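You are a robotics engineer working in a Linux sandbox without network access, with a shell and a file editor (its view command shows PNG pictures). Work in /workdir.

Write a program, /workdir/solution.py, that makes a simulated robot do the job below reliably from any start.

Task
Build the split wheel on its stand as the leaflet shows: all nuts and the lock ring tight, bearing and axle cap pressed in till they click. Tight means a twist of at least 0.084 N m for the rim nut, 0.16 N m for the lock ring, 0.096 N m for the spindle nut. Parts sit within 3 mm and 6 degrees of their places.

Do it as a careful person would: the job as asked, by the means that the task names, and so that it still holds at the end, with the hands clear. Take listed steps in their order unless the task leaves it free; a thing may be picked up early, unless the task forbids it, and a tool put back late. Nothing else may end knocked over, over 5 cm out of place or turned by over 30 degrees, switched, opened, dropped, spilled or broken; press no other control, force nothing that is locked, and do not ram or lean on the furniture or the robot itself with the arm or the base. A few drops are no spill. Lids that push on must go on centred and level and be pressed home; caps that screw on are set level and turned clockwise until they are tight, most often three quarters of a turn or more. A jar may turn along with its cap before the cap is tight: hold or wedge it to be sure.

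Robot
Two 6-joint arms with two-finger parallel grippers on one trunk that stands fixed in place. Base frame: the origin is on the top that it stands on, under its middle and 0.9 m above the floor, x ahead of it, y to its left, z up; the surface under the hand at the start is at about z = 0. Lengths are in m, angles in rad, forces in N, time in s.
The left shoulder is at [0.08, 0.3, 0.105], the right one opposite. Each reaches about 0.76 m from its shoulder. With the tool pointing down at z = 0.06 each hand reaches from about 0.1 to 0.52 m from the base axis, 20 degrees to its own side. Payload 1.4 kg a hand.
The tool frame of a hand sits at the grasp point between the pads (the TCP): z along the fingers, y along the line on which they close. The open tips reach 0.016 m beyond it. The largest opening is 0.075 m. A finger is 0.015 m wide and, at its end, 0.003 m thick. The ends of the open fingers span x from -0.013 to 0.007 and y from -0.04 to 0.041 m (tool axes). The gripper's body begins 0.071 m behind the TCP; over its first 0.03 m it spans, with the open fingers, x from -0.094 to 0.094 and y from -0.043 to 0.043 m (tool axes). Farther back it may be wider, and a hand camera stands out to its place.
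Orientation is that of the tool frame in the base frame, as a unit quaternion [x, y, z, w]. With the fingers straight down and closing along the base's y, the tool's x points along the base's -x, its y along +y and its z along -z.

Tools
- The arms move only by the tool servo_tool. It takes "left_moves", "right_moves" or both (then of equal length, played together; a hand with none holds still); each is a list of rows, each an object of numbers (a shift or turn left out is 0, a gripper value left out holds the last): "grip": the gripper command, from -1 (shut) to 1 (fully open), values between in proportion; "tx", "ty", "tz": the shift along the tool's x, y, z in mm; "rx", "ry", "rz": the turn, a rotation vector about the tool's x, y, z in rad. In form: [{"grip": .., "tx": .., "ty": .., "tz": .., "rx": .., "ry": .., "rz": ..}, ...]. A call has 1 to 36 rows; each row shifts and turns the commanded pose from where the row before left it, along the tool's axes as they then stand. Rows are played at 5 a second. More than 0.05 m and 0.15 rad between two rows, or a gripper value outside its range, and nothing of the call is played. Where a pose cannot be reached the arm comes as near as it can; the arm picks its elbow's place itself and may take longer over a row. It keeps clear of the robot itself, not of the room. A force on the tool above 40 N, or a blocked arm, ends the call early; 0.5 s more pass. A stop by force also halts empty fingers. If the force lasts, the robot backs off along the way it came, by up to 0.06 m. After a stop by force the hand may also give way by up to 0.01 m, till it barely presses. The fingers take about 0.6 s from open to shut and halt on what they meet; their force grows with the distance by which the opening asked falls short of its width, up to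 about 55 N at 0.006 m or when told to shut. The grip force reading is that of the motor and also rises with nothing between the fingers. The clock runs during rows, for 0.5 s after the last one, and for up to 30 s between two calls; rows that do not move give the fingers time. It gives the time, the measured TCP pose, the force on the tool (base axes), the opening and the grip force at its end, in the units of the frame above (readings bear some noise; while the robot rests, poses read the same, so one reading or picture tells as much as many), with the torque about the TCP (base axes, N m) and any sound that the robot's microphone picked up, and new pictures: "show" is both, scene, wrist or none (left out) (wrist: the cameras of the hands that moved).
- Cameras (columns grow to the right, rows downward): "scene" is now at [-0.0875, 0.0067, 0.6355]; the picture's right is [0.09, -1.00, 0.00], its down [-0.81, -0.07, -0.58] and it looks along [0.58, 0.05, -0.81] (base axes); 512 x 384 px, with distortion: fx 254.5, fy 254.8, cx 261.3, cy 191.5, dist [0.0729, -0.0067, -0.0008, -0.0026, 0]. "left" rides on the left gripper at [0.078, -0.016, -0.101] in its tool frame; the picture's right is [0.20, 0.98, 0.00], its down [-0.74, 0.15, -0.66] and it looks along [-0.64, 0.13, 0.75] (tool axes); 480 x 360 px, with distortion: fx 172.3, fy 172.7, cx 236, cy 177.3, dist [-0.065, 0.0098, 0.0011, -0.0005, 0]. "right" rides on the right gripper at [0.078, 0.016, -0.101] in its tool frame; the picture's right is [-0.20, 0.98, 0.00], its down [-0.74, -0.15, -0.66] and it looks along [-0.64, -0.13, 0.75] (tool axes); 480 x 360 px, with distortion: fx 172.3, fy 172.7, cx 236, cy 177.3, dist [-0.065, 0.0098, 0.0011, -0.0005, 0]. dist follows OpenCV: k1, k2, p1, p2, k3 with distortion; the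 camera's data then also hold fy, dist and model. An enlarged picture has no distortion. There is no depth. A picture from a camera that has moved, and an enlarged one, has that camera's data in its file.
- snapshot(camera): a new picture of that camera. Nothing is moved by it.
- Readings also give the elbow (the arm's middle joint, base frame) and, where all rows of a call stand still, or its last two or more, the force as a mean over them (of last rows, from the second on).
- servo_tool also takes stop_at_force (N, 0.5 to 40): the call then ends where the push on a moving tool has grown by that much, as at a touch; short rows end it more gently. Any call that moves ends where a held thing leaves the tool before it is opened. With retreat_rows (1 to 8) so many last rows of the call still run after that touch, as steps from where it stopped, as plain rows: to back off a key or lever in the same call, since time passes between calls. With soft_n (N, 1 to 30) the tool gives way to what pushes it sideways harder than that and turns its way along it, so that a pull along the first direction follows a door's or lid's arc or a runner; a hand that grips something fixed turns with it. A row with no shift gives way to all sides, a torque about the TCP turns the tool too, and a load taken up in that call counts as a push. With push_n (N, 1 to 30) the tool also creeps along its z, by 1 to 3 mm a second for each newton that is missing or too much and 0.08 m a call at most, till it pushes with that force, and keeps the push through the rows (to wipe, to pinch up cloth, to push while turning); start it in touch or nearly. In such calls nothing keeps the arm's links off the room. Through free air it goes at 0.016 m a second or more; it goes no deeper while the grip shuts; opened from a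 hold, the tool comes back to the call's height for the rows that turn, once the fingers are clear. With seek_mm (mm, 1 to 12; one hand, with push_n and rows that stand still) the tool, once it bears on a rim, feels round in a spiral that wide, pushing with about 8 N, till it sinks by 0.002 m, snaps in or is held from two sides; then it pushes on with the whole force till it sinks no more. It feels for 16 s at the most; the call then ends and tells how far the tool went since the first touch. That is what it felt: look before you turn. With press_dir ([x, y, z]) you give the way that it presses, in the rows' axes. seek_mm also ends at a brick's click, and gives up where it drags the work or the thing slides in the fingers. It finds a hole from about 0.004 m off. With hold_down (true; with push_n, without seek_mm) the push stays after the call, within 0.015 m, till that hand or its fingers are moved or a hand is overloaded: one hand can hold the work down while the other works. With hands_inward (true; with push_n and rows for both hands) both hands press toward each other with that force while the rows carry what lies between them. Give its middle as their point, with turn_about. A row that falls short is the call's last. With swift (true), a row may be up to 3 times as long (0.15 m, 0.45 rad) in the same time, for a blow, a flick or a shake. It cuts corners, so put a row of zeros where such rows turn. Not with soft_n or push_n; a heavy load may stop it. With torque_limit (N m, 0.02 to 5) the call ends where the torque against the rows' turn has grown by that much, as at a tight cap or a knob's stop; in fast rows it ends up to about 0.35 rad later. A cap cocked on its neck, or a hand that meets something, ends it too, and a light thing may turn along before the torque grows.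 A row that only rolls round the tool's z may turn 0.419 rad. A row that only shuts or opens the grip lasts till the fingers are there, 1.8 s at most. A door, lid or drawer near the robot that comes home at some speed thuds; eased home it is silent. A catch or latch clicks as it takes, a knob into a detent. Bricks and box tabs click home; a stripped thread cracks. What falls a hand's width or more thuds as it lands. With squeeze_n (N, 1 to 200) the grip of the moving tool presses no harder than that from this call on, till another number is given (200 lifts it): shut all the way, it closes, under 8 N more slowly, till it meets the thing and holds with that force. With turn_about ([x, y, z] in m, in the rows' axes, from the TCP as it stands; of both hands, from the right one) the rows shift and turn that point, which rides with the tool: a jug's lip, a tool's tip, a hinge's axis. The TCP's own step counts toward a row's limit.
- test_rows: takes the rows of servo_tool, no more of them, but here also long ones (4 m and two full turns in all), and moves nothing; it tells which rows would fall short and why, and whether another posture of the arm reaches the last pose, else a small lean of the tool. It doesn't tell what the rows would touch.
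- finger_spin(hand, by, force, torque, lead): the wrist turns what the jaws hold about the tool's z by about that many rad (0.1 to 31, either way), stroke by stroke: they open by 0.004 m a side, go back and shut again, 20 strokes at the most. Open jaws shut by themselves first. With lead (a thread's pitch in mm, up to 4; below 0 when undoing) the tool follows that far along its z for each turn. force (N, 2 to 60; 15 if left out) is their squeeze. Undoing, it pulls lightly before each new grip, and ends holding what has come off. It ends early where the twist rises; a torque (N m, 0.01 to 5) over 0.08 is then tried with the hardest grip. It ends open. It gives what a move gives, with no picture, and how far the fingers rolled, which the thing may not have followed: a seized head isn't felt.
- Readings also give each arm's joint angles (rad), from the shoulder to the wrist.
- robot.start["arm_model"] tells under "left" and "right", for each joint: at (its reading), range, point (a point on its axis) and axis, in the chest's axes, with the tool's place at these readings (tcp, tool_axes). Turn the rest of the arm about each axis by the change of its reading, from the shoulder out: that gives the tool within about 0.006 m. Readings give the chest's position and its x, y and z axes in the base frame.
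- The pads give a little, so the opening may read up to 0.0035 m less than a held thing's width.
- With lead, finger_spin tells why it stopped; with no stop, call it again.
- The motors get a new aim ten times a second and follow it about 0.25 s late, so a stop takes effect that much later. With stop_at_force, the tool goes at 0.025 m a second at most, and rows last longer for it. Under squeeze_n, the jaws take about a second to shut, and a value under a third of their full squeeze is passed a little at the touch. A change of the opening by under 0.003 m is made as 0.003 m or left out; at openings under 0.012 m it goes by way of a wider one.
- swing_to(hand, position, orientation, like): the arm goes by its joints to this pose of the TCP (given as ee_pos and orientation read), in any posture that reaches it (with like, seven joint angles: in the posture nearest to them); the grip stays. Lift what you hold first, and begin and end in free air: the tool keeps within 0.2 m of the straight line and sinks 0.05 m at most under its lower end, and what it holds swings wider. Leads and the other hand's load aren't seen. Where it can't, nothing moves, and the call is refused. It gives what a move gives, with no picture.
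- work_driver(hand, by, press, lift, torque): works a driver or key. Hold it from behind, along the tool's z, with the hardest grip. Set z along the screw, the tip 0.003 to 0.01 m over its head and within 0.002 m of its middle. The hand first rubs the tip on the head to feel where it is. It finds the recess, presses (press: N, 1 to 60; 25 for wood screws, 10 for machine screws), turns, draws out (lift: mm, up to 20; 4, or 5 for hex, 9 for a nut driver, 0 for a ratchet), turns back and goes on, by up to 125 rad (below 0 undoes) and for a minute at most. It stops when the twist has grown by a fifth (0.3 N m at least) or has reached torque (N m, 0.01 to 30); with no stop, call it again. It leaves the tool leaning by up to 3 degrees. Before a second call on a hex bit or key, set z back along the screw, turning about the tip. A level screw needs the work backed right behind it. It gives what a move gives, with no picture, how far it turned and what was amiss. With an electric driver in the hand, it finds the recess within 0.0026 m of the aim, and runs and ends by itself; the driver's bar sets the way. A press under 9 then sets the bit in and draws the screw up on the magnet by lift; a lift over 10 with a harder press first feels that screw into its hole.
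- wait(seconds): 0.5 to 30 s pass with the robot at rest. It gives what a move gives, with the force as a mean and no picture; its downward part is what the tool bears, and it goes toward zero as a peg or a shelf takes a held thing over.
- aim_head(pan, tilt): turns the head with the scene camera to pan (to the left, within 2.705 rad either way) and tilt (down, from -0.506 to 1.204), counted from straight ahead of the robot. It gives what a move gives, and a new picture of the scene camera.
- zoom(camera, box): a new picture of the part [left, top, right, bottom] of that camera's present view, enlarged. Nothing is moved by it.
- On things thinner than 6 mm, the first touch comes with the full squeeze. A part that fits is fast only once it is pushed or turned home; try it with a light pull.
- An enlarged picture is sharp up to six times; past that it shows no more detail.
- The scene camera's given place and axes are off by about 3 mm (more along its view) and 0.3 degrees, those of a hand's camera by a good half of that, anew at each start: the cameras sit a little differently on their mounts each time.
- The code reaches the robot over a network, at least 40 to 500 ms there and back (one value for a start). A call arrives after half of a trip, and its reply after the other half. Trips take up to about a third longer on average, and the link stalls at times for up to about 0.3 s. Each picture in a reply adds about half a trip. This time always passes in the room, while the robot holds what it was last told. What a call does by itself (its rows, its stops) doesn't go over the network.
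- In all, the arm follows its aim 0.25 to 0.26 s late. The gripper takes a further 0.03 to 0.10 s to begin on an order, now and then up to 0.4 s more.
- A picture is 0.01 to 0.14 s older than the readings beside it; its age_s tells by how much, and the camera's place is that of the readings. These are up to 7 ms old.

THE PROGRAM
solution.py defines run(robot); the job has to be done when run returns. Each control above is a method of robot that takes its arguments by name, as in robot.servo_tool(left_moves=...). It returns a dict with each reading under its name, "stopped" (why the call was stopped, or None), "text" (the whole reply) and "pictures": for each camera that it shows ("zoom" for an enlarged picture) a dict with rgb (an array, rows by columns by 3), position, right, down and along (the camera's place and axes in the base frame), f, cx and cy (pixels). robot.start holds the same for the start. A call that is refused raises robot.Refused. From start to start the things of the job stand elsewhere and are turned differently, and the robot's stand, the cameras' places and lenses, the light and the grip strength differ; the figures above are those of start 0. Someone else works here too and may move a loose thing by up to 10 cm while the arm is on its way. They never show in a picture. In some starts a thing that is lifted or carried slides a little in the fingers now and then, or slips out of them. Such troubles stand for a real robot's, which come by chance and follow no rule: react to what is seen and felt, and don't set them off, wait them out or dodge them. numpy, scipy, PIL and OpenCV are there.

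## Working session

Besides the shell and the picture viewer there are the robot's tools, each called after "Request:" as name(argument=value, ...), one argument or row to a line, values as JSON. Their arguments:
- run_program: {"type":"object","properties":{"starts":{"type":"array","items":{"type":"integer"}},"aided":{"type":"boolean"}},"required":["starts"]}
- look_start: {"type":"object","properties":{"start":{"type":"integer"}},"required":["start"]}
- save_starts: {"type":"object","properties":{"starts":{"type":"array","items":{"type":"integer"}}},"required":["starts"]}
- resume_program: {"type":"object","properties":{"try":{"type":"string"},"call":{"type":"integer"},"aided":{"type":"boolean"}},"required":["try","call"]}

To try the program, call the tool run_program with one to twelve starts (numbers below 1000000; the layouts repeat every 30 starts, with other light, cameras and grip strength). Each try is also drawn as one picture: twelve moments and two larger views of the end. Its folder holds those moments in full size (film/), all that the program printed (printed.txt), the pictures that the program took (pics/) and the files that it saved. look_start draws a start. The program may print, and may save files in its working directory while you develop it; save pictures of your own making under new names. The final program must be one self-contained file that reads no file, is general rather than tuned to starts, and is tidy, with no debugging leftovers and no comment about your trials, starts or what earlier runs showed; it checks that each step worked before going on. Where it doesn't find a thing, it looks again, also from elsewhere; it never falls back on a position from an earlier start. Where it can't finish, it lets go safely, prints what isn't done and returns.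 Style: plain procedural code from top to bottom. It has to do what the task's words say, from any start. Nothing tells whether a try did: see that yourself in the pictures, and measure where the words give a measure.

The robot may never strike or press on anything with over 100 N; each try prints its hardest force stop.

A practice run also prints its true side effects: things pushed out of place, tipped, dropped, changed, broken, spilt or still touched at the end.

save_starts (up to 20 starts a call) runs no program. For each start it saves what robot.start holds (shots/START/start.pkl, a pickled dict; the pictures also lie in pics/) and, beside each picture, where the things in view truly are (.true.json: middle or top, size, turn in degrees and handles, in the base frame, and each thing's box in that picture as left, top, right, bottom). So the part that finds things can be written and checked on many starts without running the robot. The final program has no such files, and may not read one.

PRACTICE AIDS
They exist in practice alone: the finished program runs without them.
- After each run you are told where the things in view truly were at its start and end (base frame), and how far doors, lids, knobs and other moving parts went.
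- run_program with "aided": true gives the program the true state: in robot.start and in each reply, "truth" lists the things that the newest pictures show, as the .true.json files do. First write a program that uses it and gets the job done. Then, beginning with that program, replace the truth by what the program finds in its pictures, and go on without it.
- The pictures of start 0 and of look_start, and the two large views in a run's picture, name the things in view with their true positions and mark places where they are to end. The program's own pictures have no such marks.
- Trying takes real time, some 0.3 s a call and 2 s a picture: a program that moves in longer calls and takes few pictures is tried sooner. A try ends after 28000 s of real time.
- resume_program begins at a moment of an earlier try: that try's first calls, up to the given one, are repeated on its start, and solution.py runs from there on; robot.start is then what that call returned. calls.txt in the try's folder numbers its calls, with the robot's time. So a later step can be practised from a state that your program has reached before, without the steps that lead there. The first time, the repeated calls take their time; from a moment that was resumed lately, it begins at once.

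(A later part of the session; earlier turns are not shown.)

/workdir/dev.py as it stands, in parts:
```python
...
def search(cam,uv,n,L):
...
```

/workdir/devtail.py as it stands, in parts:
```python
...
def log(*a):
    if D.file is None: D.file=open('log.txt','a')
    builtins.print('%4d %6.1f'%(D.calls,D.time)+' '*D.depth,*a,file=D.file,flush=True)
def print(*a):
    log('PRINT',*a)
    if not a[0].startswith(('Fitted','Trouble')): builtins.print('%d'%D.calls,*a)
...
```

```bash
cd /workdir; cat > /tmp/mm.py <<'E'
import sys,glob
from PIL import Image
d=sys.argv[1];ims=[Image.open(f'{d}/v{int(n):04d}.jpg').resize((480,360)) for n in sys.argv[2:]]
c=3;M=Image.new('RGB',(480*c,360*((len(ims)+c-1)//c)))
for k,i in enumerate(ims): M.paste(i,(k%c*480,k//c*360))
M.save('/tmp/m.png')
E
python3 /tmp/mm.py runs/023_start0 156 161 163 168 170 175; sed -n 1,140p src/a_head.py
```

```text
"""Builds the split wheel on its stand, step by step as the leaflet shows.

The scene camera maps the kit. Each hand then calibrates itself against that map with its own
camera, and every grasp and fitting is aimed by matching models of the parts to a close picture.
Units are m and rad, except in the tables, which say what they use. A pose is a 4 x 4 matrix.
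"""
from itertools import product
from types import SimpleNamespace as Thing

import cv2
import numpy as np
from scipy.ndimage import map_coordinates
from scipy.spatial.transform import Rotation

MM = 0.001
DEG = np.pi / 180
UP = np.array([0.0, 0.0, 1.0])
TIP = 16 * MM
PINCH = np.array([0, 0, 13]) * MM
OPENING = 75 * MM
BOARD_SIZE = np.array([217.6, 778, 9]) * MM
BOARD_COLOUR = np.array([95, 122, 138])
LEAFLET_SIZE = np.array([4, 420, 307]) * MM
LEAFLET_LEAN = 12 * DEG


class Setback(Exception):
    """A step did not work out; the message says how."""


TROUBLES = (Setback, ValueError, IndexError, cv2.error)  # the last three: a picture or a plan was of no use


# ---------------------------------------------------------------- the kit and the leaflet's steps

def ring(inner, outer, height, outer_bevel=0.0, inner_bevel=0.0):
    half = [(inner, inner_bevel), (inner + inner_bevel, 0), (outer - outer_bevel, 0), (outer, outer_bevel)]
    return list(dict.fromkeys(half + [(r, height - z) for r, z in half[::-1]]))


def peg(radius, height, pin):
    return [(0, 0), (radius, 0), (radius, height), (pin, height), (pin, height + 3), (0, height + 3)]


def bolt_circle(radius, count, first):
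    angles = (first + np.arange(count) * 360 / count) * DEG
    return [(radius * np.cos(a), radius * np.sin(a)) for a in angles]


STUDS = bolt_circle(50, 4, 45)

# In mm and degrees. profile: the (radius, height) outline that is turned about the part's axis;
# marks: further circles (radius, height, x, y); corners: the radii of the corners of a polygon that
# stands for the outermost wall; period: the turn after which it looks the same; sided: it has an
# upper side; shiny: its walls mirror what it lies on, so only its marks show; peg: what it rests on
# in the kit; colour: as seen beside a board of BOARD_COLOUR.
SHAPES = {
    "hub": dict(profile=[(0, 0), (25, 0), (25, 16.2), (68.8, 16.2), (68.8, 18.3), (61, 18.4), (61, 46),
                         (59.05, 50.4), (17, 50.4), (17, 93.6), (15.8, 95.2), (13.9, 95.2), (13.2, 88),
                         (9.3, 88), (9.3, 49), (5, 49), (5, 126.2), (4.4, 127.1), (0, 127.1)],
                period=90, sided=True, colour=(208, 217, 209)),
    "tyre": dict(profile=[(61.5, 2), (70, 0), (80, 0.5), (88.4, 4.8), (91.6, 12), (92, 18.5), (91.6, 25),
                          (88.4, 32.2), (80, 36.5), (70, 37), (61.5, 35)], colour=(58, 60, 55)),
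    "outer rim": dict(profile=[(17.6, 0), (59, 0), (59, 6), (68.7, 6), (68.7, 9), (23, 9), (23, 19), (17.6, 19)],
                      marks=[(4.55, 9, x, y) for x, y in STUDS], period=90, sided=True, colour=(18, 92, 167)),
    "brake rotor": dict(profile=[(17.6, 0), (54.9, 0), (54.9, 2.7), (23.7, 2.7), (23.7, 9), (17.6, 9)],
                        marks=[(5.7, 2.7, x, y) for x, y in bolt_circle(32.9, 6, 45)],
                        period=60, sided=True, peg="rotor peg", colour=(174, 182, 174)),
    "disc spacer": dict(profile=ring(17.6, 22.5, 8.1, 0.6, 0.6), colour=(212, 91, 82)),
    "axle spacer": dict(profile=ring(5.3, 9, 10, 0.4, 0.8), colour=(13, 95, 47)),
    "spacer tube": dict(profile=ring(5.7, 8, 38, 0.4, 0.6), colour=(95, 65, 16)),
    "axle cap": dict(profile=[(0, 0), (8, 0), (8.5, 0.5), (8.5, 10.9), (5.5, 14.1), (0, 14.1)],
                     sided=True, colour=(211, 178, 38)),
    "rim nut": dict(profile=ring(4.3, 6.5, 10), corners=[7.5] * 6, period=60, colour=(100, 100, 20)),
    "hub bearing": dict(profile=ring(5.2, 13, 8, 0.8, 0.5), marks=[(10.6, 8, 0, 0), (6.9, 8, 0, 0)],
                        colour=(185, 137, 93)),
    "lock ring": dict(profile=[(18.6, 0), (22.8, 0), (22.8, 9), (17.2, 9), (17.2, 1.8)],
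                      corners=[24, 22.8] * 30, period=12, colour=(32, 38, 46)),
    "spindle nut": dict(profile=ring(5.3, 8.5, 9), corners=[9.8] * 6, period=60, colour=(190, 200, 193)),
    "wide washer": dict(profile=ring(5.3, 12.5, 3, 0.4, 0.8), marks=[(12.5, 2.6, 0, 0), (5.3, 2.3, 0, 0)],
                        shiny=True, peg="wide peg", colour=(154, 162, 160)),
    "rim washer": dict(profile=ring(4.3, 8.5, 2.1, 0.5, 0.5), marks=[(8.5, 1.6, 0, 0), (4.3, 1.6, 0, 0)],
                       shiny=True, peg="washer peg", colour=(144, 149, 144)),
    "stud": dict(profile=[(0, 0), (3.9, 0), (3.9, 21.6), (3, 22.9), (0, 22.9)]),
    "rotor peg": dict(profile=peg(24, 10, 17), colour=(180, 182, 165)),
    "wide peg": dict(profile=peg(8, 9, 4.7), colour=(180, 182, 165)),
    "washer peg": dict(profile=peg(5.8, 9, 3.7), colour=(180, 182, 165)),
}

# Heights in mm over the hub's foot. seat: the part's foot on the finished wheel; gates: where the foot enters
# something tight on its way down; rest: how far over its seat the part lies till it is screwed or pressed home;
# drop: how far over its seat it is let go, where the fingers can't follow it; studs: one goes on each stud;
# pitch and twist (N m): its thread and how hard it is tightened; press: the fingers' opening for pressing it.
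STEPS = [
    dict(kind="tyre", seat=18.4, gates=[50.4], drop=13),
    dict(kind="outer rim", seat=50, gates=[95.2, 73.3]),
    dict(kind="rim washer", seat=59, gates=[73.3], drop=5.5, studs=True),
    dict(kind="rim nut", seat=61, gates=[73.3], rest=7.4, studs=True, pitch=1.25, twist=0.26),
    dict(kind="disc spacer", seat=69, gates=[95.2]),
    dict(kind="brake rotor", seat=77, gates=[95.2]),
    dict(kind="lock ring", seat=86, gates=[95.2], rest=3.6, pitch=1, twist=0.4),
    dict(kind="spacer tube", seat=49.5, gates=[127], drop=20),
    dict(kind="hub bearing", seat=88, gates=[127], rest=2, drop=6, press=16),
    dict(kind="axle spacer", seat=96, gates=[127]),
    dict(kind="wide washer", seat=106, gates=[127]),
    dict(kind="spindle nut", seat=109, gates=[127], rest=7.8, pitch=1.25, twist=0.28),
    dict(kind="axle cap", seat=118, gates=[127], rest=2, press=0),
]

# In mm. tips: how far over the part's foot the fingertips grip; across: its width there;
# aside: the grip's distance from the part's axis; squeeze (N): a limit for what a hard grip might spoil.
GRASPS = {
    "tyre": dict(tips=20, across=30.5, aside=76.7),
    "outer rim": dict(tips=10, across=46),
    "rim washer": dict(tips=-2.5, across=17),
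    "rim nut": dict(tips=1.5, across=13),
    "disc spacer": dict(tips=1.2, across=44.6),
    "brake rotor": dict(tips=3.7, across=47.4),
    "lock ring": dict(tips=1.5, across=47.5),
    "spacer tube": dict(tips=30, across=15.8),
    "hub bearing": dict(tips=2, across=25.6),
    "axle spacer": dict(tips=2, across=17.8),
    "wide washer": dict(tips=-2.5, across=25),
    "spindle nut": dict(tips=1.5, across=17),
    "axle cap": dict(tips=2.5, across=17, squeeze=30),
}


# ---------------------------------------------------------------- poses

def pose(position=(0, 0, 0), turn=(0, 0, 0)):
    """A pose from a position and a rotation vector."""
    T = np.eye(4)
    T[:3, :3] = Rotation.from_rotvec(turn).as_matrix()
    T[:3, 3] = position
    return T


def nudged(T, step):
    """T shifted by step[:3] and turned about its own origin by step[3:], both in the outer axes."""
```

View /tmp/m.png

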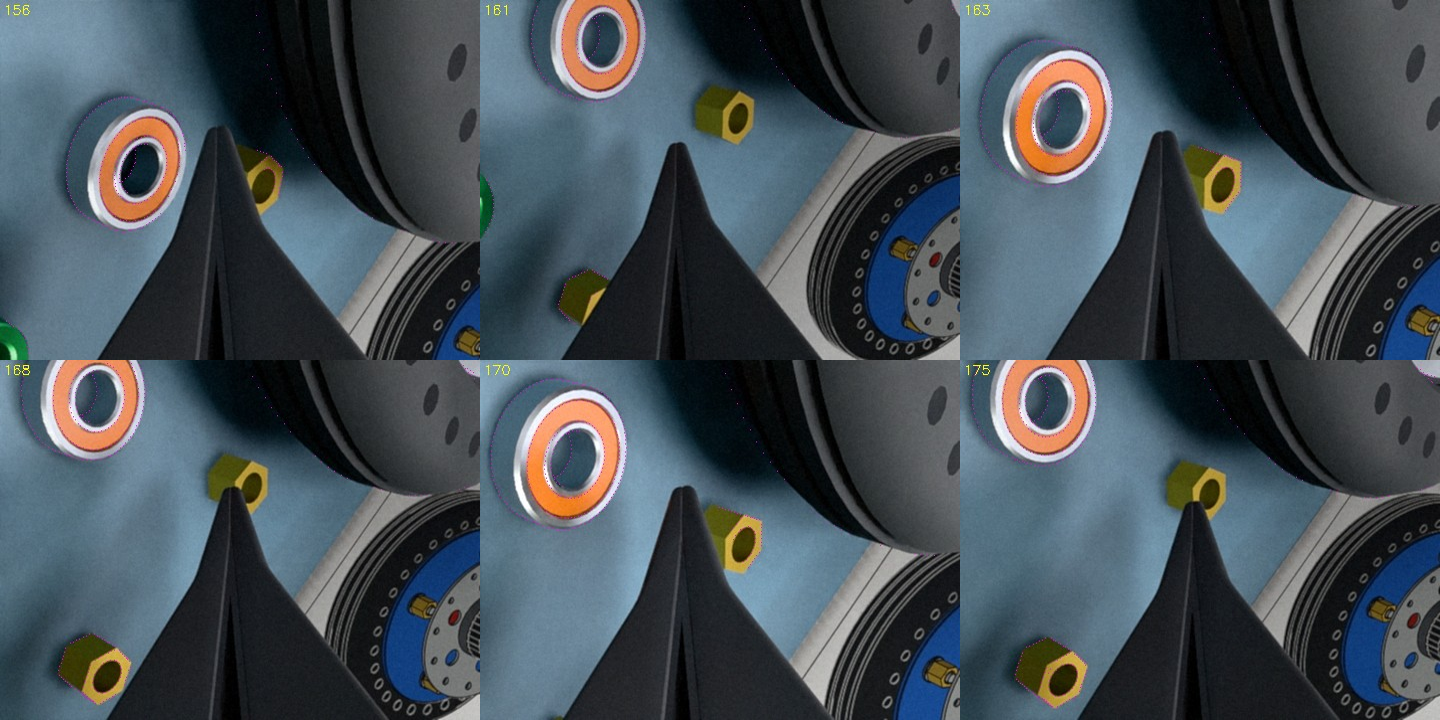

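```bash
cd /workdir; cat cov3.py; cat t5.py | head -30; grep -n "def finger_ends" -A32 src/a_head.py; cat ed.py
```

```text
"""coverage of moved parts. usage: cov3.py STEP az,az.. r,r.."""
from t6 import *
def verdict(step,xy,clear=True):
    w,p,pl=stage_world(131,step)
    if clear:
        for o in w.parts:
            if o.state=='loose' and o is not p and o.kind in('rim nut',p.kind): o.state='lost'
    p.pose=pose(np.r_[xy,.009],(0,0,np.random.default_rng(int(xy[0]*1e4)).uniform(0,1)));out=''
    if off_board(w,p.pose[None,:3,3])[0]>0 or xy[0]+radius_of(p.kind)>0.4265 or part_distance(standing(w,[p]),carried(p.pose,surface_points(p.kind))[None])[0]<2*MM: return ''
    for k in range(3):
        if plan_lift(w,p): return out+'L'
        n=plan_nudge(w,p)
        if not n: return out+'X'
        a=n.arm;T=n.start@DRAWN_BACK;s=seen_share(w,a,p,T);put(a,joints_for(a,parkpose(a))[0][0]);a.width=OPENING
        there=find_route(w,a,T,OPENING) is not None
        out+='%s%.0f%s%s>'%(a.name[0]+'d'*int(n.sink>0.005),180-lean(T)/DEG,'b'*int(s<0.3),'!'*(not there));p.pose=pose(n.shift)@p.pose
    return out
if __name__=='__main__':
    step=int(sys.argv[1]);AZ,RS=([float(x) for x in a.split(',')] for a in sys.argv[2:4]);print('    '+''.join('%-16d'%r for r in RS))
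    for az in AZ: print('%3d '%az+''.join('%-16s'%verdict(step,np.array([.314,.092])+r*MM*np.array([np.cos(az*DEG),np.sin(az*DEG)])) for r in RS),flush=True)
from rs import *
def stage_world(s,n_done):
    start=pickle.load(open(f'/workdir/shots/{s}/start.pkl','rb'));w=empty_world(start)
    w.board=Thing(pose=pose((.314,.054,.0045)),size=BOARD_SIZE);w.leaflet=LEAF
    foot=w.board.pose@pose((BOARD_SIZE[0]/2+5*MM,0,-BOARD_SIZE[2]/2),(0,LEAFLET_LEAN,0))
    w.boxes=[w.board,LEAF,Thing(pose=foot@pose((0.1,0,0.15)),size=np.array([0.1,1.0,0.4]))];w.arm=w.arms[0]
    T=list(TRUE)
    for p in w.parts:
        t=next(t for t in T if t[0]==p.kind);T.remove(t);p.pose=pose(t[1:]);p.state='loose';p.doubt=spread(.4,.1,0,1)
        if p.kind=='spindle nut': p.pose=pose((.234,.384,.009))
    for k,*p in TRUE:
        if 'peg' in SHAPES[k]: w.parts.append(Thing(kind=SHAPES[k]['peg'],pose=pose((p[0],p[1],.009)),state='fixed',doubt=spread(0.5,0.1)))
    w.hub.state='fixed';places=places_on(w.hub.pose)
    for pl in places[:n_done]:
        p=next(p for p in w.parts if p.kind==pl.kind and p.state=='loose');p.pose,p.state=pl.pose,'placed'
    for a in w.arms: a.calibrated=True
    pl=places[n_done];return w,next(p for p in w.parts if p.kind==pl.kind and p.state=='loose'),pl
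if __name__=='__main__':
    w,nut,pl=stage_world(131,9);nut.state='lost';p=pic('runs/022_start131/pics/445_zoom.png');v=view_of(p,camera_pose(p))
    best=None
    for k in range(3):
        vw=viewer_at(camera_pose(p) if best is None else best.pose,spread(8/(1+k),8/(1+k),2/(1+k),2/(1+k)));fits=[fit_of(q.kind,q.pose,q.doubt) for q in standing(w)];lay_on(v,vw,fits,[]);best=vw
        print([(f.kind,f.count,round(f.match,2)) for f in fits if f.count])
    v.viewer=vw;v.gain=colour_gain(w,v,1.0);print(find_part(w,v,nut),nut.pose[:3,3]*1000,heading(nut.pose)/DEG,length((nut.pose-w.hub.pose)[:2,3]))
342:def finger_ends(width):
343-    return np.array([(x * MM, side * (width / 2 + 1.5 * MM), TIP) for x in (7, -5) for side in (1, -1)])
344-
345-
346-def hand_points(width):
347-    """Points on the fingers and the palm, in the tool frame."""
348-    points = [(x, y, -64 * MM) for x in np.arange(-94, 15, 9) * MM for y in np.arange(-45, 46, 9) * MM]
349-    for z in np.array([16, 12, 8, 3, -3, -10, -18, -26, -34, -42, -51, -60]) * MM:
350-        for x in np.linspace(finger_back(z), 7 * MM, int((7 * MM - finger_back(z)) / (7 * MM)) + 2):
351-            points += [(x, side * (width / 2 + t), z) for side in (1, -1) for t in (0, finger_thickness(z))]
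352-    return np.array(points)
353-
354-
355-def in_fingers(points, width):
356-    """Which points of the tool frame lie in the fingers or the gripper's body, with a little to spare."""
357-    x, y, z = points[..., 0], np.abs(points[..., 1]) - width / 2, points[..., 2]
358-    return ((z < TIP + MM) & (x < 8 * MM) & (x > finger_back(z) - MM)
359-            & ((y > -0.5 * MM) | (z < -58 * MM)) & (y < finger_thickness(z) + 1.5 * MM))
360-
361-
362-def hidden(points, viewer, solids):
363-    """Which points the solids or the viewer's fingers hide from its camera."""
364-    eye = (viewer.pose @ viewer.mount)[:3, 3]
365-    rays, reach = unit(eye - points), length(eye - points)
366-    out = np.zeros(len(points), bool)
367-    if viewer.width is not None:
368-        steps = np.arange(70, 160, 1.5) * MM
369-        along = carried(inverse(viewer.pose), eye - steps[:, None] * rays[:, None])
370-        out = (in_fingers(along, viewer.width) & (steps < reach[:, None] + MM)).any(1)
371-    for kind, T in solids:
372-        size = np.hypot(radius_of(kind), height_of(kind) / 2)
373-        start, way = carried(inverse(T), points), rays @ T[:3, :3]
374-        to_middle = UP * height_of(kind) / 2 - start
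def sub(path,old,new,count=1):
    s=open(path).read()
    assert s.count(old)>=1,(path,old)
    assert count!=1 or s.count(old)==1,(path,old,s.count(old))
    open(path,'w').write(s.replace(old,new))
A,B,C,D,E,F,G,H,I,J=['/workdir/src/'+n for n in 'a_head.py b_vision.py c_arm.py d_look.py e_move.py f_survey.py g_plan.py h_work.py i_fasten.py j_main.py'.split()]
```

```bash
cd /workdir; grep -E "PRINT [ET]|=plan_nudge|find |CHECKPOINT|RESULT|force|=plan_lift|=plan_rest" runs/023_start3/log.txt | awk '$1>=30'| cut -c1-200 | head -70
```

```text
  32   65.7 RESULT spindle nut [-79.3 293.4 -109.0 0.00 0.00 149.8] TRUTH [233.0 384.0 20.0] t0 y60.0
  32   65.7 CHECKPOINT rim nut
  32   65.7  =plan_lift rim nut -> plan left cost 1.0 pitch 0  
  39   80.5 PRINT Trouble with the rim nut: there is no room to put it down.
  40   83.3 PRINT Trouble with the rim nut: there is no room to put it down.
  41   85.5 PRINT Trouble with the rim nut: there is no room to put it down.
  42   87.8 PRINT Trouble with the rim nut: there is no room to put it down.
  43   90.2 PRINT Trouble with the rim nut: there is no room to put it down.
  44   92.5 PRINT Trouble with the rim nut: there is no room to put it down.
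  45   94.8 PRINT Trouble with the rim nut: there is no room to put it down.
  46   97.0 PRINT Trouble with the rim nut: there is no room to put it down.
  47   99.3 PRINT EXP setup failed rim nut the rim nut could not be fitted
  47   99.3 CHECKPOINT axle cap
  47   99.3  =plan_rest left -> [391.9 165.1 12.5] yaw 109  
  54  114.6  =plan_lift axle cap -> plan left cost 17.1 pitch 35  
  61  125.1   =plan_rest left -> [391.9 165.1 9.3] yaw -30  1.0s
  68  139.0 RESULT axle cap [84.8 62.7 -118.0 0.00 0.00 -30.2] TRUTH 
  68  139.0 CHECKPOINT tyre
  89  175.0 RESULT tyre [0.44 -0.14 0.60 -0.24 0.08 -0.25] TRUTH [314.0 92.0 47.0] t0 y-87.0
  89  175.0 CHECKPOINT rim nut
  89  175.0  =plan_lift rim nut -> None  
  89  175.0  =plan_nudge rim nut -> None  9.4s
  89  175.0  =plan_lift axle cap -> None  
  89  175.0 PRINT Trouble with the rim nut: it can't be reached.
  92  188.5  find rim nut False 5.0s
 104  199.3  find rim nut False 3.0s
 106  210.6  find rim nut [420.1 141.6 15.5] yaw 78 lean 90 TRUTH [396.0 157.0 14.0] t0 y15.0 1.9s
 106  210.6  =plan_lift rim nut -> None  
 106  210.6  =plan_nudge rim nut -> None  17.8s
 106  210.6  =plan_lift axle cap -> None  
 106  210.6 PRINT Trouble with the rim nut: it can't be reached.
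 109  234.2  find rim nut [379.7 153.5 60.6] yaw -11 lean 0 TRUTH [396.0 157.0 14.0] t0 y15.0 3.6s
 109  234.2  =plan_lift rim nut -> plan left cost 5.8 pitch 10 feels  
 111  242.9 PRINT Trouble with the rim nut: it is not where it was.
 115  249.7  find rim nut [420.0 134.2 15.5] yaw 27 lean 90 TRUTH [396.0 157.0 14.0] t0 y15.0 0.8s
 115  249.7  =plan_lift rim nut -> None  
 115  249.7  =plan_nudge rim nut -> None  20.6s
 115  249.7  =plan_lift axle cap -> None  
 115  249.7 PRINT Trouble with the rim nut: it can't be reached.
 118  274.8  find rim nut [414.8 144.8 15.6] yaw 26 lean 90 TRUTH [396.0 157.0 14.0] t0 y15.0 2.2s
 118  274.8  =plan_lift rim nut -> None  
 118  274.8  =plan_nudge rim nut -> None  10.2s
 118  274.8  =plan_lift axle cap -> None  
 118  274.8 PRINT Trouble with the rim nut: it can't be reached.
 122  296.6  find rim nut False 2.6s
 124  305.3  find rim nut False 3.5s
 126  315.0  find rim nut False 3.0s
 128  321.3  find rim nut False 3.3s
 130  329.8  find rim nut False 3.1s
 132  338.8  find rim nut False 1.8s
 134  346.3  find rim nut False 2.9s
 136  356.0  find rim nut False 3.0s
 144  381.7  find rim nut False 3.3s
 146  391.4  find rim nut False 1.6s
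 149  403.4  find rim nut False 0.9s
 151  410.4  find rim nut False 2.9s
 154  422.6  find rim nut False 0.9s
 156  429.7  find rim nut False 3.2s
 168  440.7  find rim nut False 3.0s
 170  451.4  find rim nut [418.9 141.8 15.5] yaw 79 lean 90 TRUTH [396.0 157.0 14.0] t0 y15.0 2.6s
 170  451.4  =plan_lift rim nut -> None  
 170  451.4  =plan_nudge rim nut -> None  9.8s
 170  451.4  =plan_lift axle cap -> None  
 170  451.4 PRINT Trouble with the rim nut: it can't be reached.
 173  467.6  find rim nut [380.0 151.9 68.9] yaw 50 lean 64 TRUTH [396.0 157.0 14.0] t0 y15.0 2.6s
 173  467.6  =plan_lift rim nut -> plan left cost 30.4 pitch 64  
 175  476.6 PRINT Trouble with the rim nut: it is not where it was.
 179  484.1  find rim nut [410.7 138.9 15.5] yaw 22 lean 90 TRUTH [396.0 157.0 14.0] t0 y15.0 1.7s
 179  484.1  =plan_lift rim nut -> None  
 179  484.1  =plan_nudge rim nut -> None  3.1s
```

```bash
cd /workdir; cat > /tmp/lag.py <<'E'
import glob,re,numpy as np
out=[];homes=[]
for f in sorted(glob.glob('runs/01[3-7]*/log.txt')+glob.glob('runs/02*/log.txt')):
    L=open(f).read().split('\n');last=None
    for k,l in enumerate(L):
        m=re.match(r' *\d+ +[\d.]+ +(TAKE|NUDGE|SCREW_DOWN|PRESS_HOME|TIGHTEN|TURN_STROKE|DELIVER)',l)
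        if m: last=m.group(1)
        if 'HOME_IN' in l:
            j=k-1
            if '=move' in L[j] and last=='TAKE':
                lag=[float(x) for x in re.search(r'lag \[(.*?)\]',L[j]).group(1).split()];out.append((lag[2],np.linalg.norm(lag),f[5:-8],l.split()[0],l.split('HOME_IN')[1][:24]))
            j=k+1;ind=len(l[11:])-len(l[11:].lstrip())
            while j<len(L) and len(L[j][11:])-len(L[j][11:].lstrip())>ind:
                if '=move' in L[j]:
                    lag=[float(x) for x in re.search(r'lag \[(.*?)\]',L[j]).group(1).split()];homes.append((lag[2],np.linalg.norm(lag),f[5:-8],L[j].split()[0],last,l.split('HOME_IN')[1][:24]))
                j+=1
for o in (out,homes):
    o.sort();print(len(o),np.percentile([x[0] for x in o],[0.5,5,50,95,100]))
    for x in o[:14]: print('  %.1f %.1f'%x[:2],*x[2:])
E
python3 /tmp/lag.py; cat src/i_fasten.py
```

```text
613 [-5.982 -3.8   -1.6    2.34   6.   ]
  -17.2 22.7 023_start1 63  left tyre 2 2.5 1.5
  -16.7 17.3 016_start38 33  right spindle nut 2 2.5
  -6.5 8.4 023_start1 133  left hub bearing 2 2.5 
  -6.0 6.1 014_start5 73  left outer rim 2 2.5 1.
  -5.7 6.2 014_start8 84  left outer rim 2 2.5 1.
  -5.2 6.8 023_start1 104  left rim nut 2 2.5 1.5
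  -4.9 5.0 013_start1 231  left rim nut 2 2.5 1.5
  -4.9 5.2 016_start40 238  left rim nut 2 2.5 1.5
  -4.7 4.7 015_start7 133  right wide washer 2 2.5
  -4.7 5.1 014_start5 143  left lock ring 2 2.5 1.
  -4.6 4.9 017_start14 54  left disc spacer 2 2.5 
  -4.6 5.3 016_start41 344  right rim nut 2 2.5 1.5
  -4.4 5.2 014_start5 99  left disc spacer 2 2.5 
  -4.4 5.4 016_start38 703  right hub bearing 2 2.5
825 [-12.668  -3.5    -0.84    1.6     4.4  ]
  -15.4 22.4 023_start1 67 TAKE  left tyre 2 2.5 1.5
  -14.5 20.5 023_start1 65 TAKE  left tyre 2 2.5 1.5
  -13.4 13.9 016_start38 35 TAKE  right spindle nut 2 2.5
  -13.1 13.4 016_start38 37 TAKE  right spindle nut 2 2.5
  -13.1 14.2 016_start38 39 TAKE  right spindle nut 2 2.5
  -9.5 10.1 017_start14 58 TAKE  left disc spacer 2 2.5 
  -7.7 9.6 015_start1 192 TAKE  left rim nut 2 2.5 1.5
  -6.9 6.9 017_start14 56 TAKE  left disc spacer 2 2.5 
  -6.4 7.4 017_start14 87 TAKE  left brake rotor 2 2.5 
  -5.6 7.1 023_start1 106 TAKE  left rim nut 2 2.5 1.5
  -5.5 6.2 014_start8 86 TAKE  left outer rim 2 2.5 1.
  -5.3 6.3 014_start5 145 TAKE  left lock ring 2 2.5 1.
  -5.3 7.1 015_start1 190 TAKE  left rim nut 2 2.5 1.5
  -5.2 6.7 017_start14 89 TAKE  left brake rotor 2 2.5 


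# ---------------------------------------------------------------- screwing and pressing

def swing(world, arm, start, place, angle, pace, opening=None, **options):
    """Turns the tool from a true pose about the place's axis, following the thread if the fingers are shut.

    With an opening, the fingers first get time to go there. Returns why that ended early, or None.
    """
    angles = np.linspace(0, angle, int(abs(angle) / pace) + 2)[1:]
    if opening is not None:
        angles = np.r_[np.zeros(2 if opening else 4), angles]
    sink = place.pitch / (2 * np.pi) * (not opening)
    targets = turned_about(place.pose[:3, 3], angles[:, None] * UP, angles[:, None] * sink * UP) @ start
    q, room = joints_for(arm, np.array([nudged(T, -arm.play) for T in targets]))
    for k in np.flatnonzero(room < 0.015):
        q[k] = joints_to(arm, targets[k])
    return play(world, arm, aims_for(arm, q), opening, swift=pace > 0.145, **options)


def turn_left(T, strokes):
    """How far the tool still has to turn from this pose to the stroke's end."""
    return wrapped(heading(T) - strokes.last - np.pi / 2) + np.pi / 2


def tighten(world, arm, place, strokes):
    """Turns the nut on in small steps with the hardest grip, for as long as it resists. Returns whether it is tight."""
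    start, step = tool_pose(arm), 5 * DEG
    for angle in np.arange(0, turn_left(start, strokes) + YAW_STEP - step / 2, step):
        if arm.twist >= place.twist or (angle > step and arm.twist < place.twist / 3):
            break
        swing(world, arm, turned_about(place.pose[:3, 3], [-angle * UP])[0] @ start, place, -step, 0.06, squeeze_n=200)
    return arm.twist >= place.twist


def turn_stroke(world, arm, place, strokes, start, near):
    """Shuts the fingers on the nut and turns it through a stroke. Returns whether it got tight.

    Near its seat it is first tried with a short turn, and then turned slowly. A light grip on the flats
    slips before it can strip a thread.
    """
    if near:
        swing(world, arm, start, place, -7 * DEG, 0.07, 0, squeeze_n=200)
        if arm.twist > place.twist / 3 and tighten(world, arm, place, strokes):
            return True
        start = tool_pose(arm)
    stop = swing(world, arm, start, place, -turn_left(start, strokes), 0.14 if near else 0.35, None if near else 0,
                 torque_limit=place.twist / 2, squeeze_n=30 if has_flats(place.kind) else 200)
    return bool(stop or arm.twist > place.twist / 2) and tighten(world, arm, place, strokes)


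def screw_down(world, nut, place):
    """Turns a nut home stroke by stroke, till it is tight on its seat."""
    strokes, opening, period = plan_strokes(world, nut, place), opening_for(nut.kind, 12), period_of(nut.kind)
    arm, doubt, tight = strokes.arm, spread(0.15, 1.5, 0.3, 8), False

    def put_on_thread(turn):
        height = nut.pose[2, 3] + turn * place.pitch / (2 * np.pi)
        nut.pose = pose(np.r_[place.pose[:2, 3], height], (heading(nut.pose) + turn) * UP)

    def first_pose():
        yaw = strokes.first + wrapped(heading(nut.pose) - strokes.first + period / 4, period) - period / 4
        return stroke_pose(place, height_over(nut.pose, place), yaw, strokes.pitch)

    def is_near():
        return height_over(nut.pose, place) < place.pitch / 2 + 1.3 * MM

    put_on_thread(0)
    approach(world, arm, raised(first_pose(), place.rise - place.rest + 3 * MM), place.pose, opening)
    for stroke in range(32):
        if stroke % 4 == 0 or is_near() or not is_at(arm, first_pose(), (2, 2.5, 1.3)):
            home_in(world, arm, nut, doubt, first_pose, (2, 2.5, 1.3))
        before = turn_left(tool_pose(arm), strokes)
        tight = turn_stroke(world, arm, place, strokes, first_pose(), is_near())
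        if arm.width < (GRASPS[nut.kind]["across"] - 4) * MM:
            raise Setback("the fingers lost their hold on it")
        left = turn_left(tool_pose(arm), strokes)
        put_on_thread(left - before)
        if tight:
            break
        start = stroke_pose(place, height_over(nut.pose, place), strokes.last + left, strokes.pitch)
        swing(world, arm, start, place, turn_left(first_pose(), strokes) - left, 0.42, opening)
        trim(arm)
    twist = arm.twist
    move(world, arm, tool_pose(arm), opening=opening)
    trim(arm)
    withdraw(world, arm)
    look(world, arm, nut, doubt)
    if not tight or height_over(nut.pose, place) > 2.5 * MM:
        raise Setback("it binds before it is home" if tight else "it does not get tight")
    place.remark = f", tight at {twist:.2f} N m"


def press_home(world, part, place):
    """Presses on the part with the fingertips, harder and harder, till it clicks.

    The joints are soft: each is commanded as far beyond its place as its share of a straight push takes.
    """
    place.remark = ", with a click"
    if world.clicks > place.clicks:
        return
    (arm, offset), doubt = plan_press(world, part, place), spread(0.3, 1, 0.5)
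    over_spindle = max((place.pose[2, 3] + place.rise) - top_of(part, place)[2], 8 * MM)

    def above(height):
        return pose(top_of(part, place) + height * UP) @ offset

    approach(world, arm, above(over_spindle), place.pose, place.press)
    if over_spindle > 10 * MM:
        home_in(world, arm, part, doubt, lambda: above(over_spindle), (1.5, 1.5, 2))
    home_in(world, arm, part, doubt, lambda: above(4 * MM), (0.9, 0.9, 2))
    trim(arm)
    move(world, arm, above(-1.5 * MM), 2 * MM)
    q, level = joints_to(arm, above(-1.5 * MM)), tool_pose(arm)[2, 3]
    chain, tool = links(arm, q)
    per_newton = -joint_effects(arm, chain, tool @ pose(TIP * UP))[0, :, 2] / STIFFNESS
    for force in range(6, 70, 6):
        stop = play(world, arm, aims_for(arm, q + np.outer(np.linspace(force - 4, force, 3), per_newton)))
        if stop or world.clicks > place.clicks or tool_pose(arm)[2, 3] < level - 12 * MM:
            break
    if not stop:
        follow(world, arm, aims_for(arm, q + np.outer(np.arange(force - 4, -6, -4), per_newton)))
    withdraw(world, arm)
    trim(arm)
    look(world, arm, part, doubt)
    if world.clicks == place.clicks:
        if height_over(part.pose, place) > 0.4 * place.rest:
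            raise Setback("it did not click")
        place.remark = ", seen to be home though no click was heard"
```

```bash
cd /workdir; awk '$1>=28 && $1<=46' runs/016_start38/log.txt | cut -c1-250 | head -50
```

```text
  28   54.4    =calibrate_mount right -> False  
  28   54.4    LOOK_FROM_AFAR right [319.9 93.8 59.0] -0.5
  29   59.0      > r 13  F [-0.50 0.10 -0.10] Tq [-0.01 0.02 0.02] w 75.0 gf 0.1 z 156.5 q5,7 [1.4 -0.64]  
  29   59.0     =travel right [306.9 12.9 151.5] yaw 90 -> None miss [-0.82 0.00 0.57 0.18 -0.21 0.06] lag [-0.82 -0.02 0.60] 
  30   59.0     look m=0.88 n=638 dtool [0.07 2.0 -0.07 -0.42 0.36 0.07]  
  31   65.4    > r 20  F [0.60 0.70 0.80] Tq [0.02 0.00 0.00] w 31.4 gf 0.0 z 58.4 q5,7 [1.1 -1.8]  
  31   65.4   =travel right [243.6 137.2 49.1] yaw -179 0.031 -> None miss [-0.24 -1.7 -2.9 -0.35 0.20 0.20] lag [-0.18 -1.7 -3.0] 1.2s
  32   65.4   look m=0.80 n=327 dtool [4.7 -0.73 -1.1 -0.30 0.04 -0.05] | spindle nut m=0.95 n=110 d [-0.36 0.23 0.06 0.00 0.00 -0.26] TRUTH [240.0 136.0 14.0] t0 y-89.0  
  33   67.8    > r 6  F [-0.90 0.90 7.4] Tq [-0.15 -0.02 -0.01] w 31.4 gf 0.3 z 48.4 q5,7 [1.1 -1.8]  
  33   67.8   =move right [243.2 137.4 27.2] yaw -179 -> None miss [-4.4 1.6 -13.8 0.19 1.7 -0.14] lag [-4.7 -0.07 -16.7] 
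  33   67.8   HOME_IN right spindle nut 2 2.5 1.5
  34   67.8    look m=0.85 n=396 dtool [-0.35 0.85 0.14 -0.00 -0.27 -0.02] | spindle nut m=0.92 n=191 d [-0.04 0.17 0.04 0.00 0.00 -0.19] TRUTH [240.0 136.0 14.0] t0 y-89.0  
  35   69.9     > r 5  F [-1.8 -2.4 8.8] Tq [-0.25 -0.08 -0.04] w 31.4 gf 0.2 z 47.9 q5,7 [1.1 -1.8]  
  35   69.9    =move right [243.2 137.6 27.2] yaw -179 {'run_up': np.False_} -> None miss [-3.6 0.86 -13.2 -0.87 2.0 0.05] lag [-3.7 1.1 -13.4] 
  36   69.9    look m=0.84 n=376 dtool [0.23 0.04 0.65 0.02 0.00 -0.18] | spindle nut m=0.96 n=190 d [-0.28 0.20 0.03 0.00 0.00 -0.32] TRUTH [240.0 136.0 14.0] t0 y-89.0  
  37   72.0     > r 5  F [-1.1 -3.8 12.6] Tq [-0.26 -0.06 -0.04] w 31.5 gf 0.6 z 47.0 q5,7 [1.1 -1.8]  
  37   72.0    =move right [242.9 137.8 27.2] yaw -180 {'run_up': np.False_} -> None miss [-2.6 -0.00 -13.1 -0.34 1.8 0.31] lag [-2.6 0.23 -13.1] 
  38   72.0    look m=0.82 n=382 dtool [1.6 -0.74 0.49 0.09 -0.05 -0.03] | spindle nut m=0.93 n=190 d [-0.04 0.08 -0.01 0.00 0.00 -0.09] TRUTH [240.0 136.0 14.0] t0 y-89.0  
  39   74.2     > r 5  F [-1.7 -3.0 16.9] Tq [-0.44 -0.11 -0.04] w 31.5 gf 1.1 z 46.4 q5,7 [1.1 -1.8]  
  39   74.2    =move right [242.9 137.9 27.2] yaw -180 {'run_up': np.False_} -> None miss [-5.1 0.93 -12.9 -0.55 1.8 0.35] lag [-5.3 1.1 -13.1] 
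  40   74.2    look m=0.81 n=378 dtool [-0.82 0.23 0.50 -0.03 -0.04 -0.02] | spindle nut m=0.94 n=192 d [0.08 0.11 -0.00 0.00 0.00 0.19] TRUTH [240.0 136.0 14.0] t0 y-89.0  
  41   75.7   > r 1 {'squeeze_n': 200} F [-3.0 -4.0 13.5] Tq [-0.12 -0.05 0.00] w 0.0 gf 38.4 z 37.9 q5,7 [1.1 -1.8]  
  41   75.7 PRINT Trouble with the spindle nut: the fingers did not get hold of it.
  41   75.7 BACK_OFF right
  42   76.8  > r 1  F [-3.0 -5.4 15.7] Tq [0.04 0.02 0.03] w 24.5 gf 0.1 z 37.5 q5,7 [1.1 -1.8]  
  42   76.8  WITHDRAW right
  43   81.3    > r 19  F [0.70 1.8 -0.20] Tq [0.01 -0.07 -0.02] w 25.1 gf 0.1 z 114.2 q5,7 [1.4 -1.8]  
  43   81.3   =move right [239.7 127.5 152.4] yaw 180 -> None miss [1.8 -3.4 43.7 -1.4 -4.5 -0.28] lag [1.6 -5.0 43.8] 
  43   81.3 LOCATE spindle nut spindle nut
  43   81.3  PARK left
  43   81.3  PARK right
  44   91.0    > r 36  F [-0.60 0.40 -0.50] Tq [0.00 -0.01 0.02] w 75.0 gf 0.1 z 176.9 q5,7 [1.4 -0.04]  
  45   91.9    > r 1  F [0.40 -1.2 0.60] Tq [0.02 0.00 0.02] w 75.0 gf 0.1 z 177.4 q5,7 [1.4 -0.04]  
  45   91.9   =travel right [170.0 -470.0 170.0] yaw -57 0.075 -> None miss [-0.82 0.34 -2.3 0.08 -0.34 -0.06] lag [-0.88 0.26 -2.2] 1.9s
  46   93.0  > aim_head 0 {'pan': 0, 'tilt': 1.0} F [-0.60 -0.30 0.00] Tq [-0.01 0.01 0.03] w 74.7 gf 0.1 z 172.1 q5,7 [1.4 -0.06]  
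```

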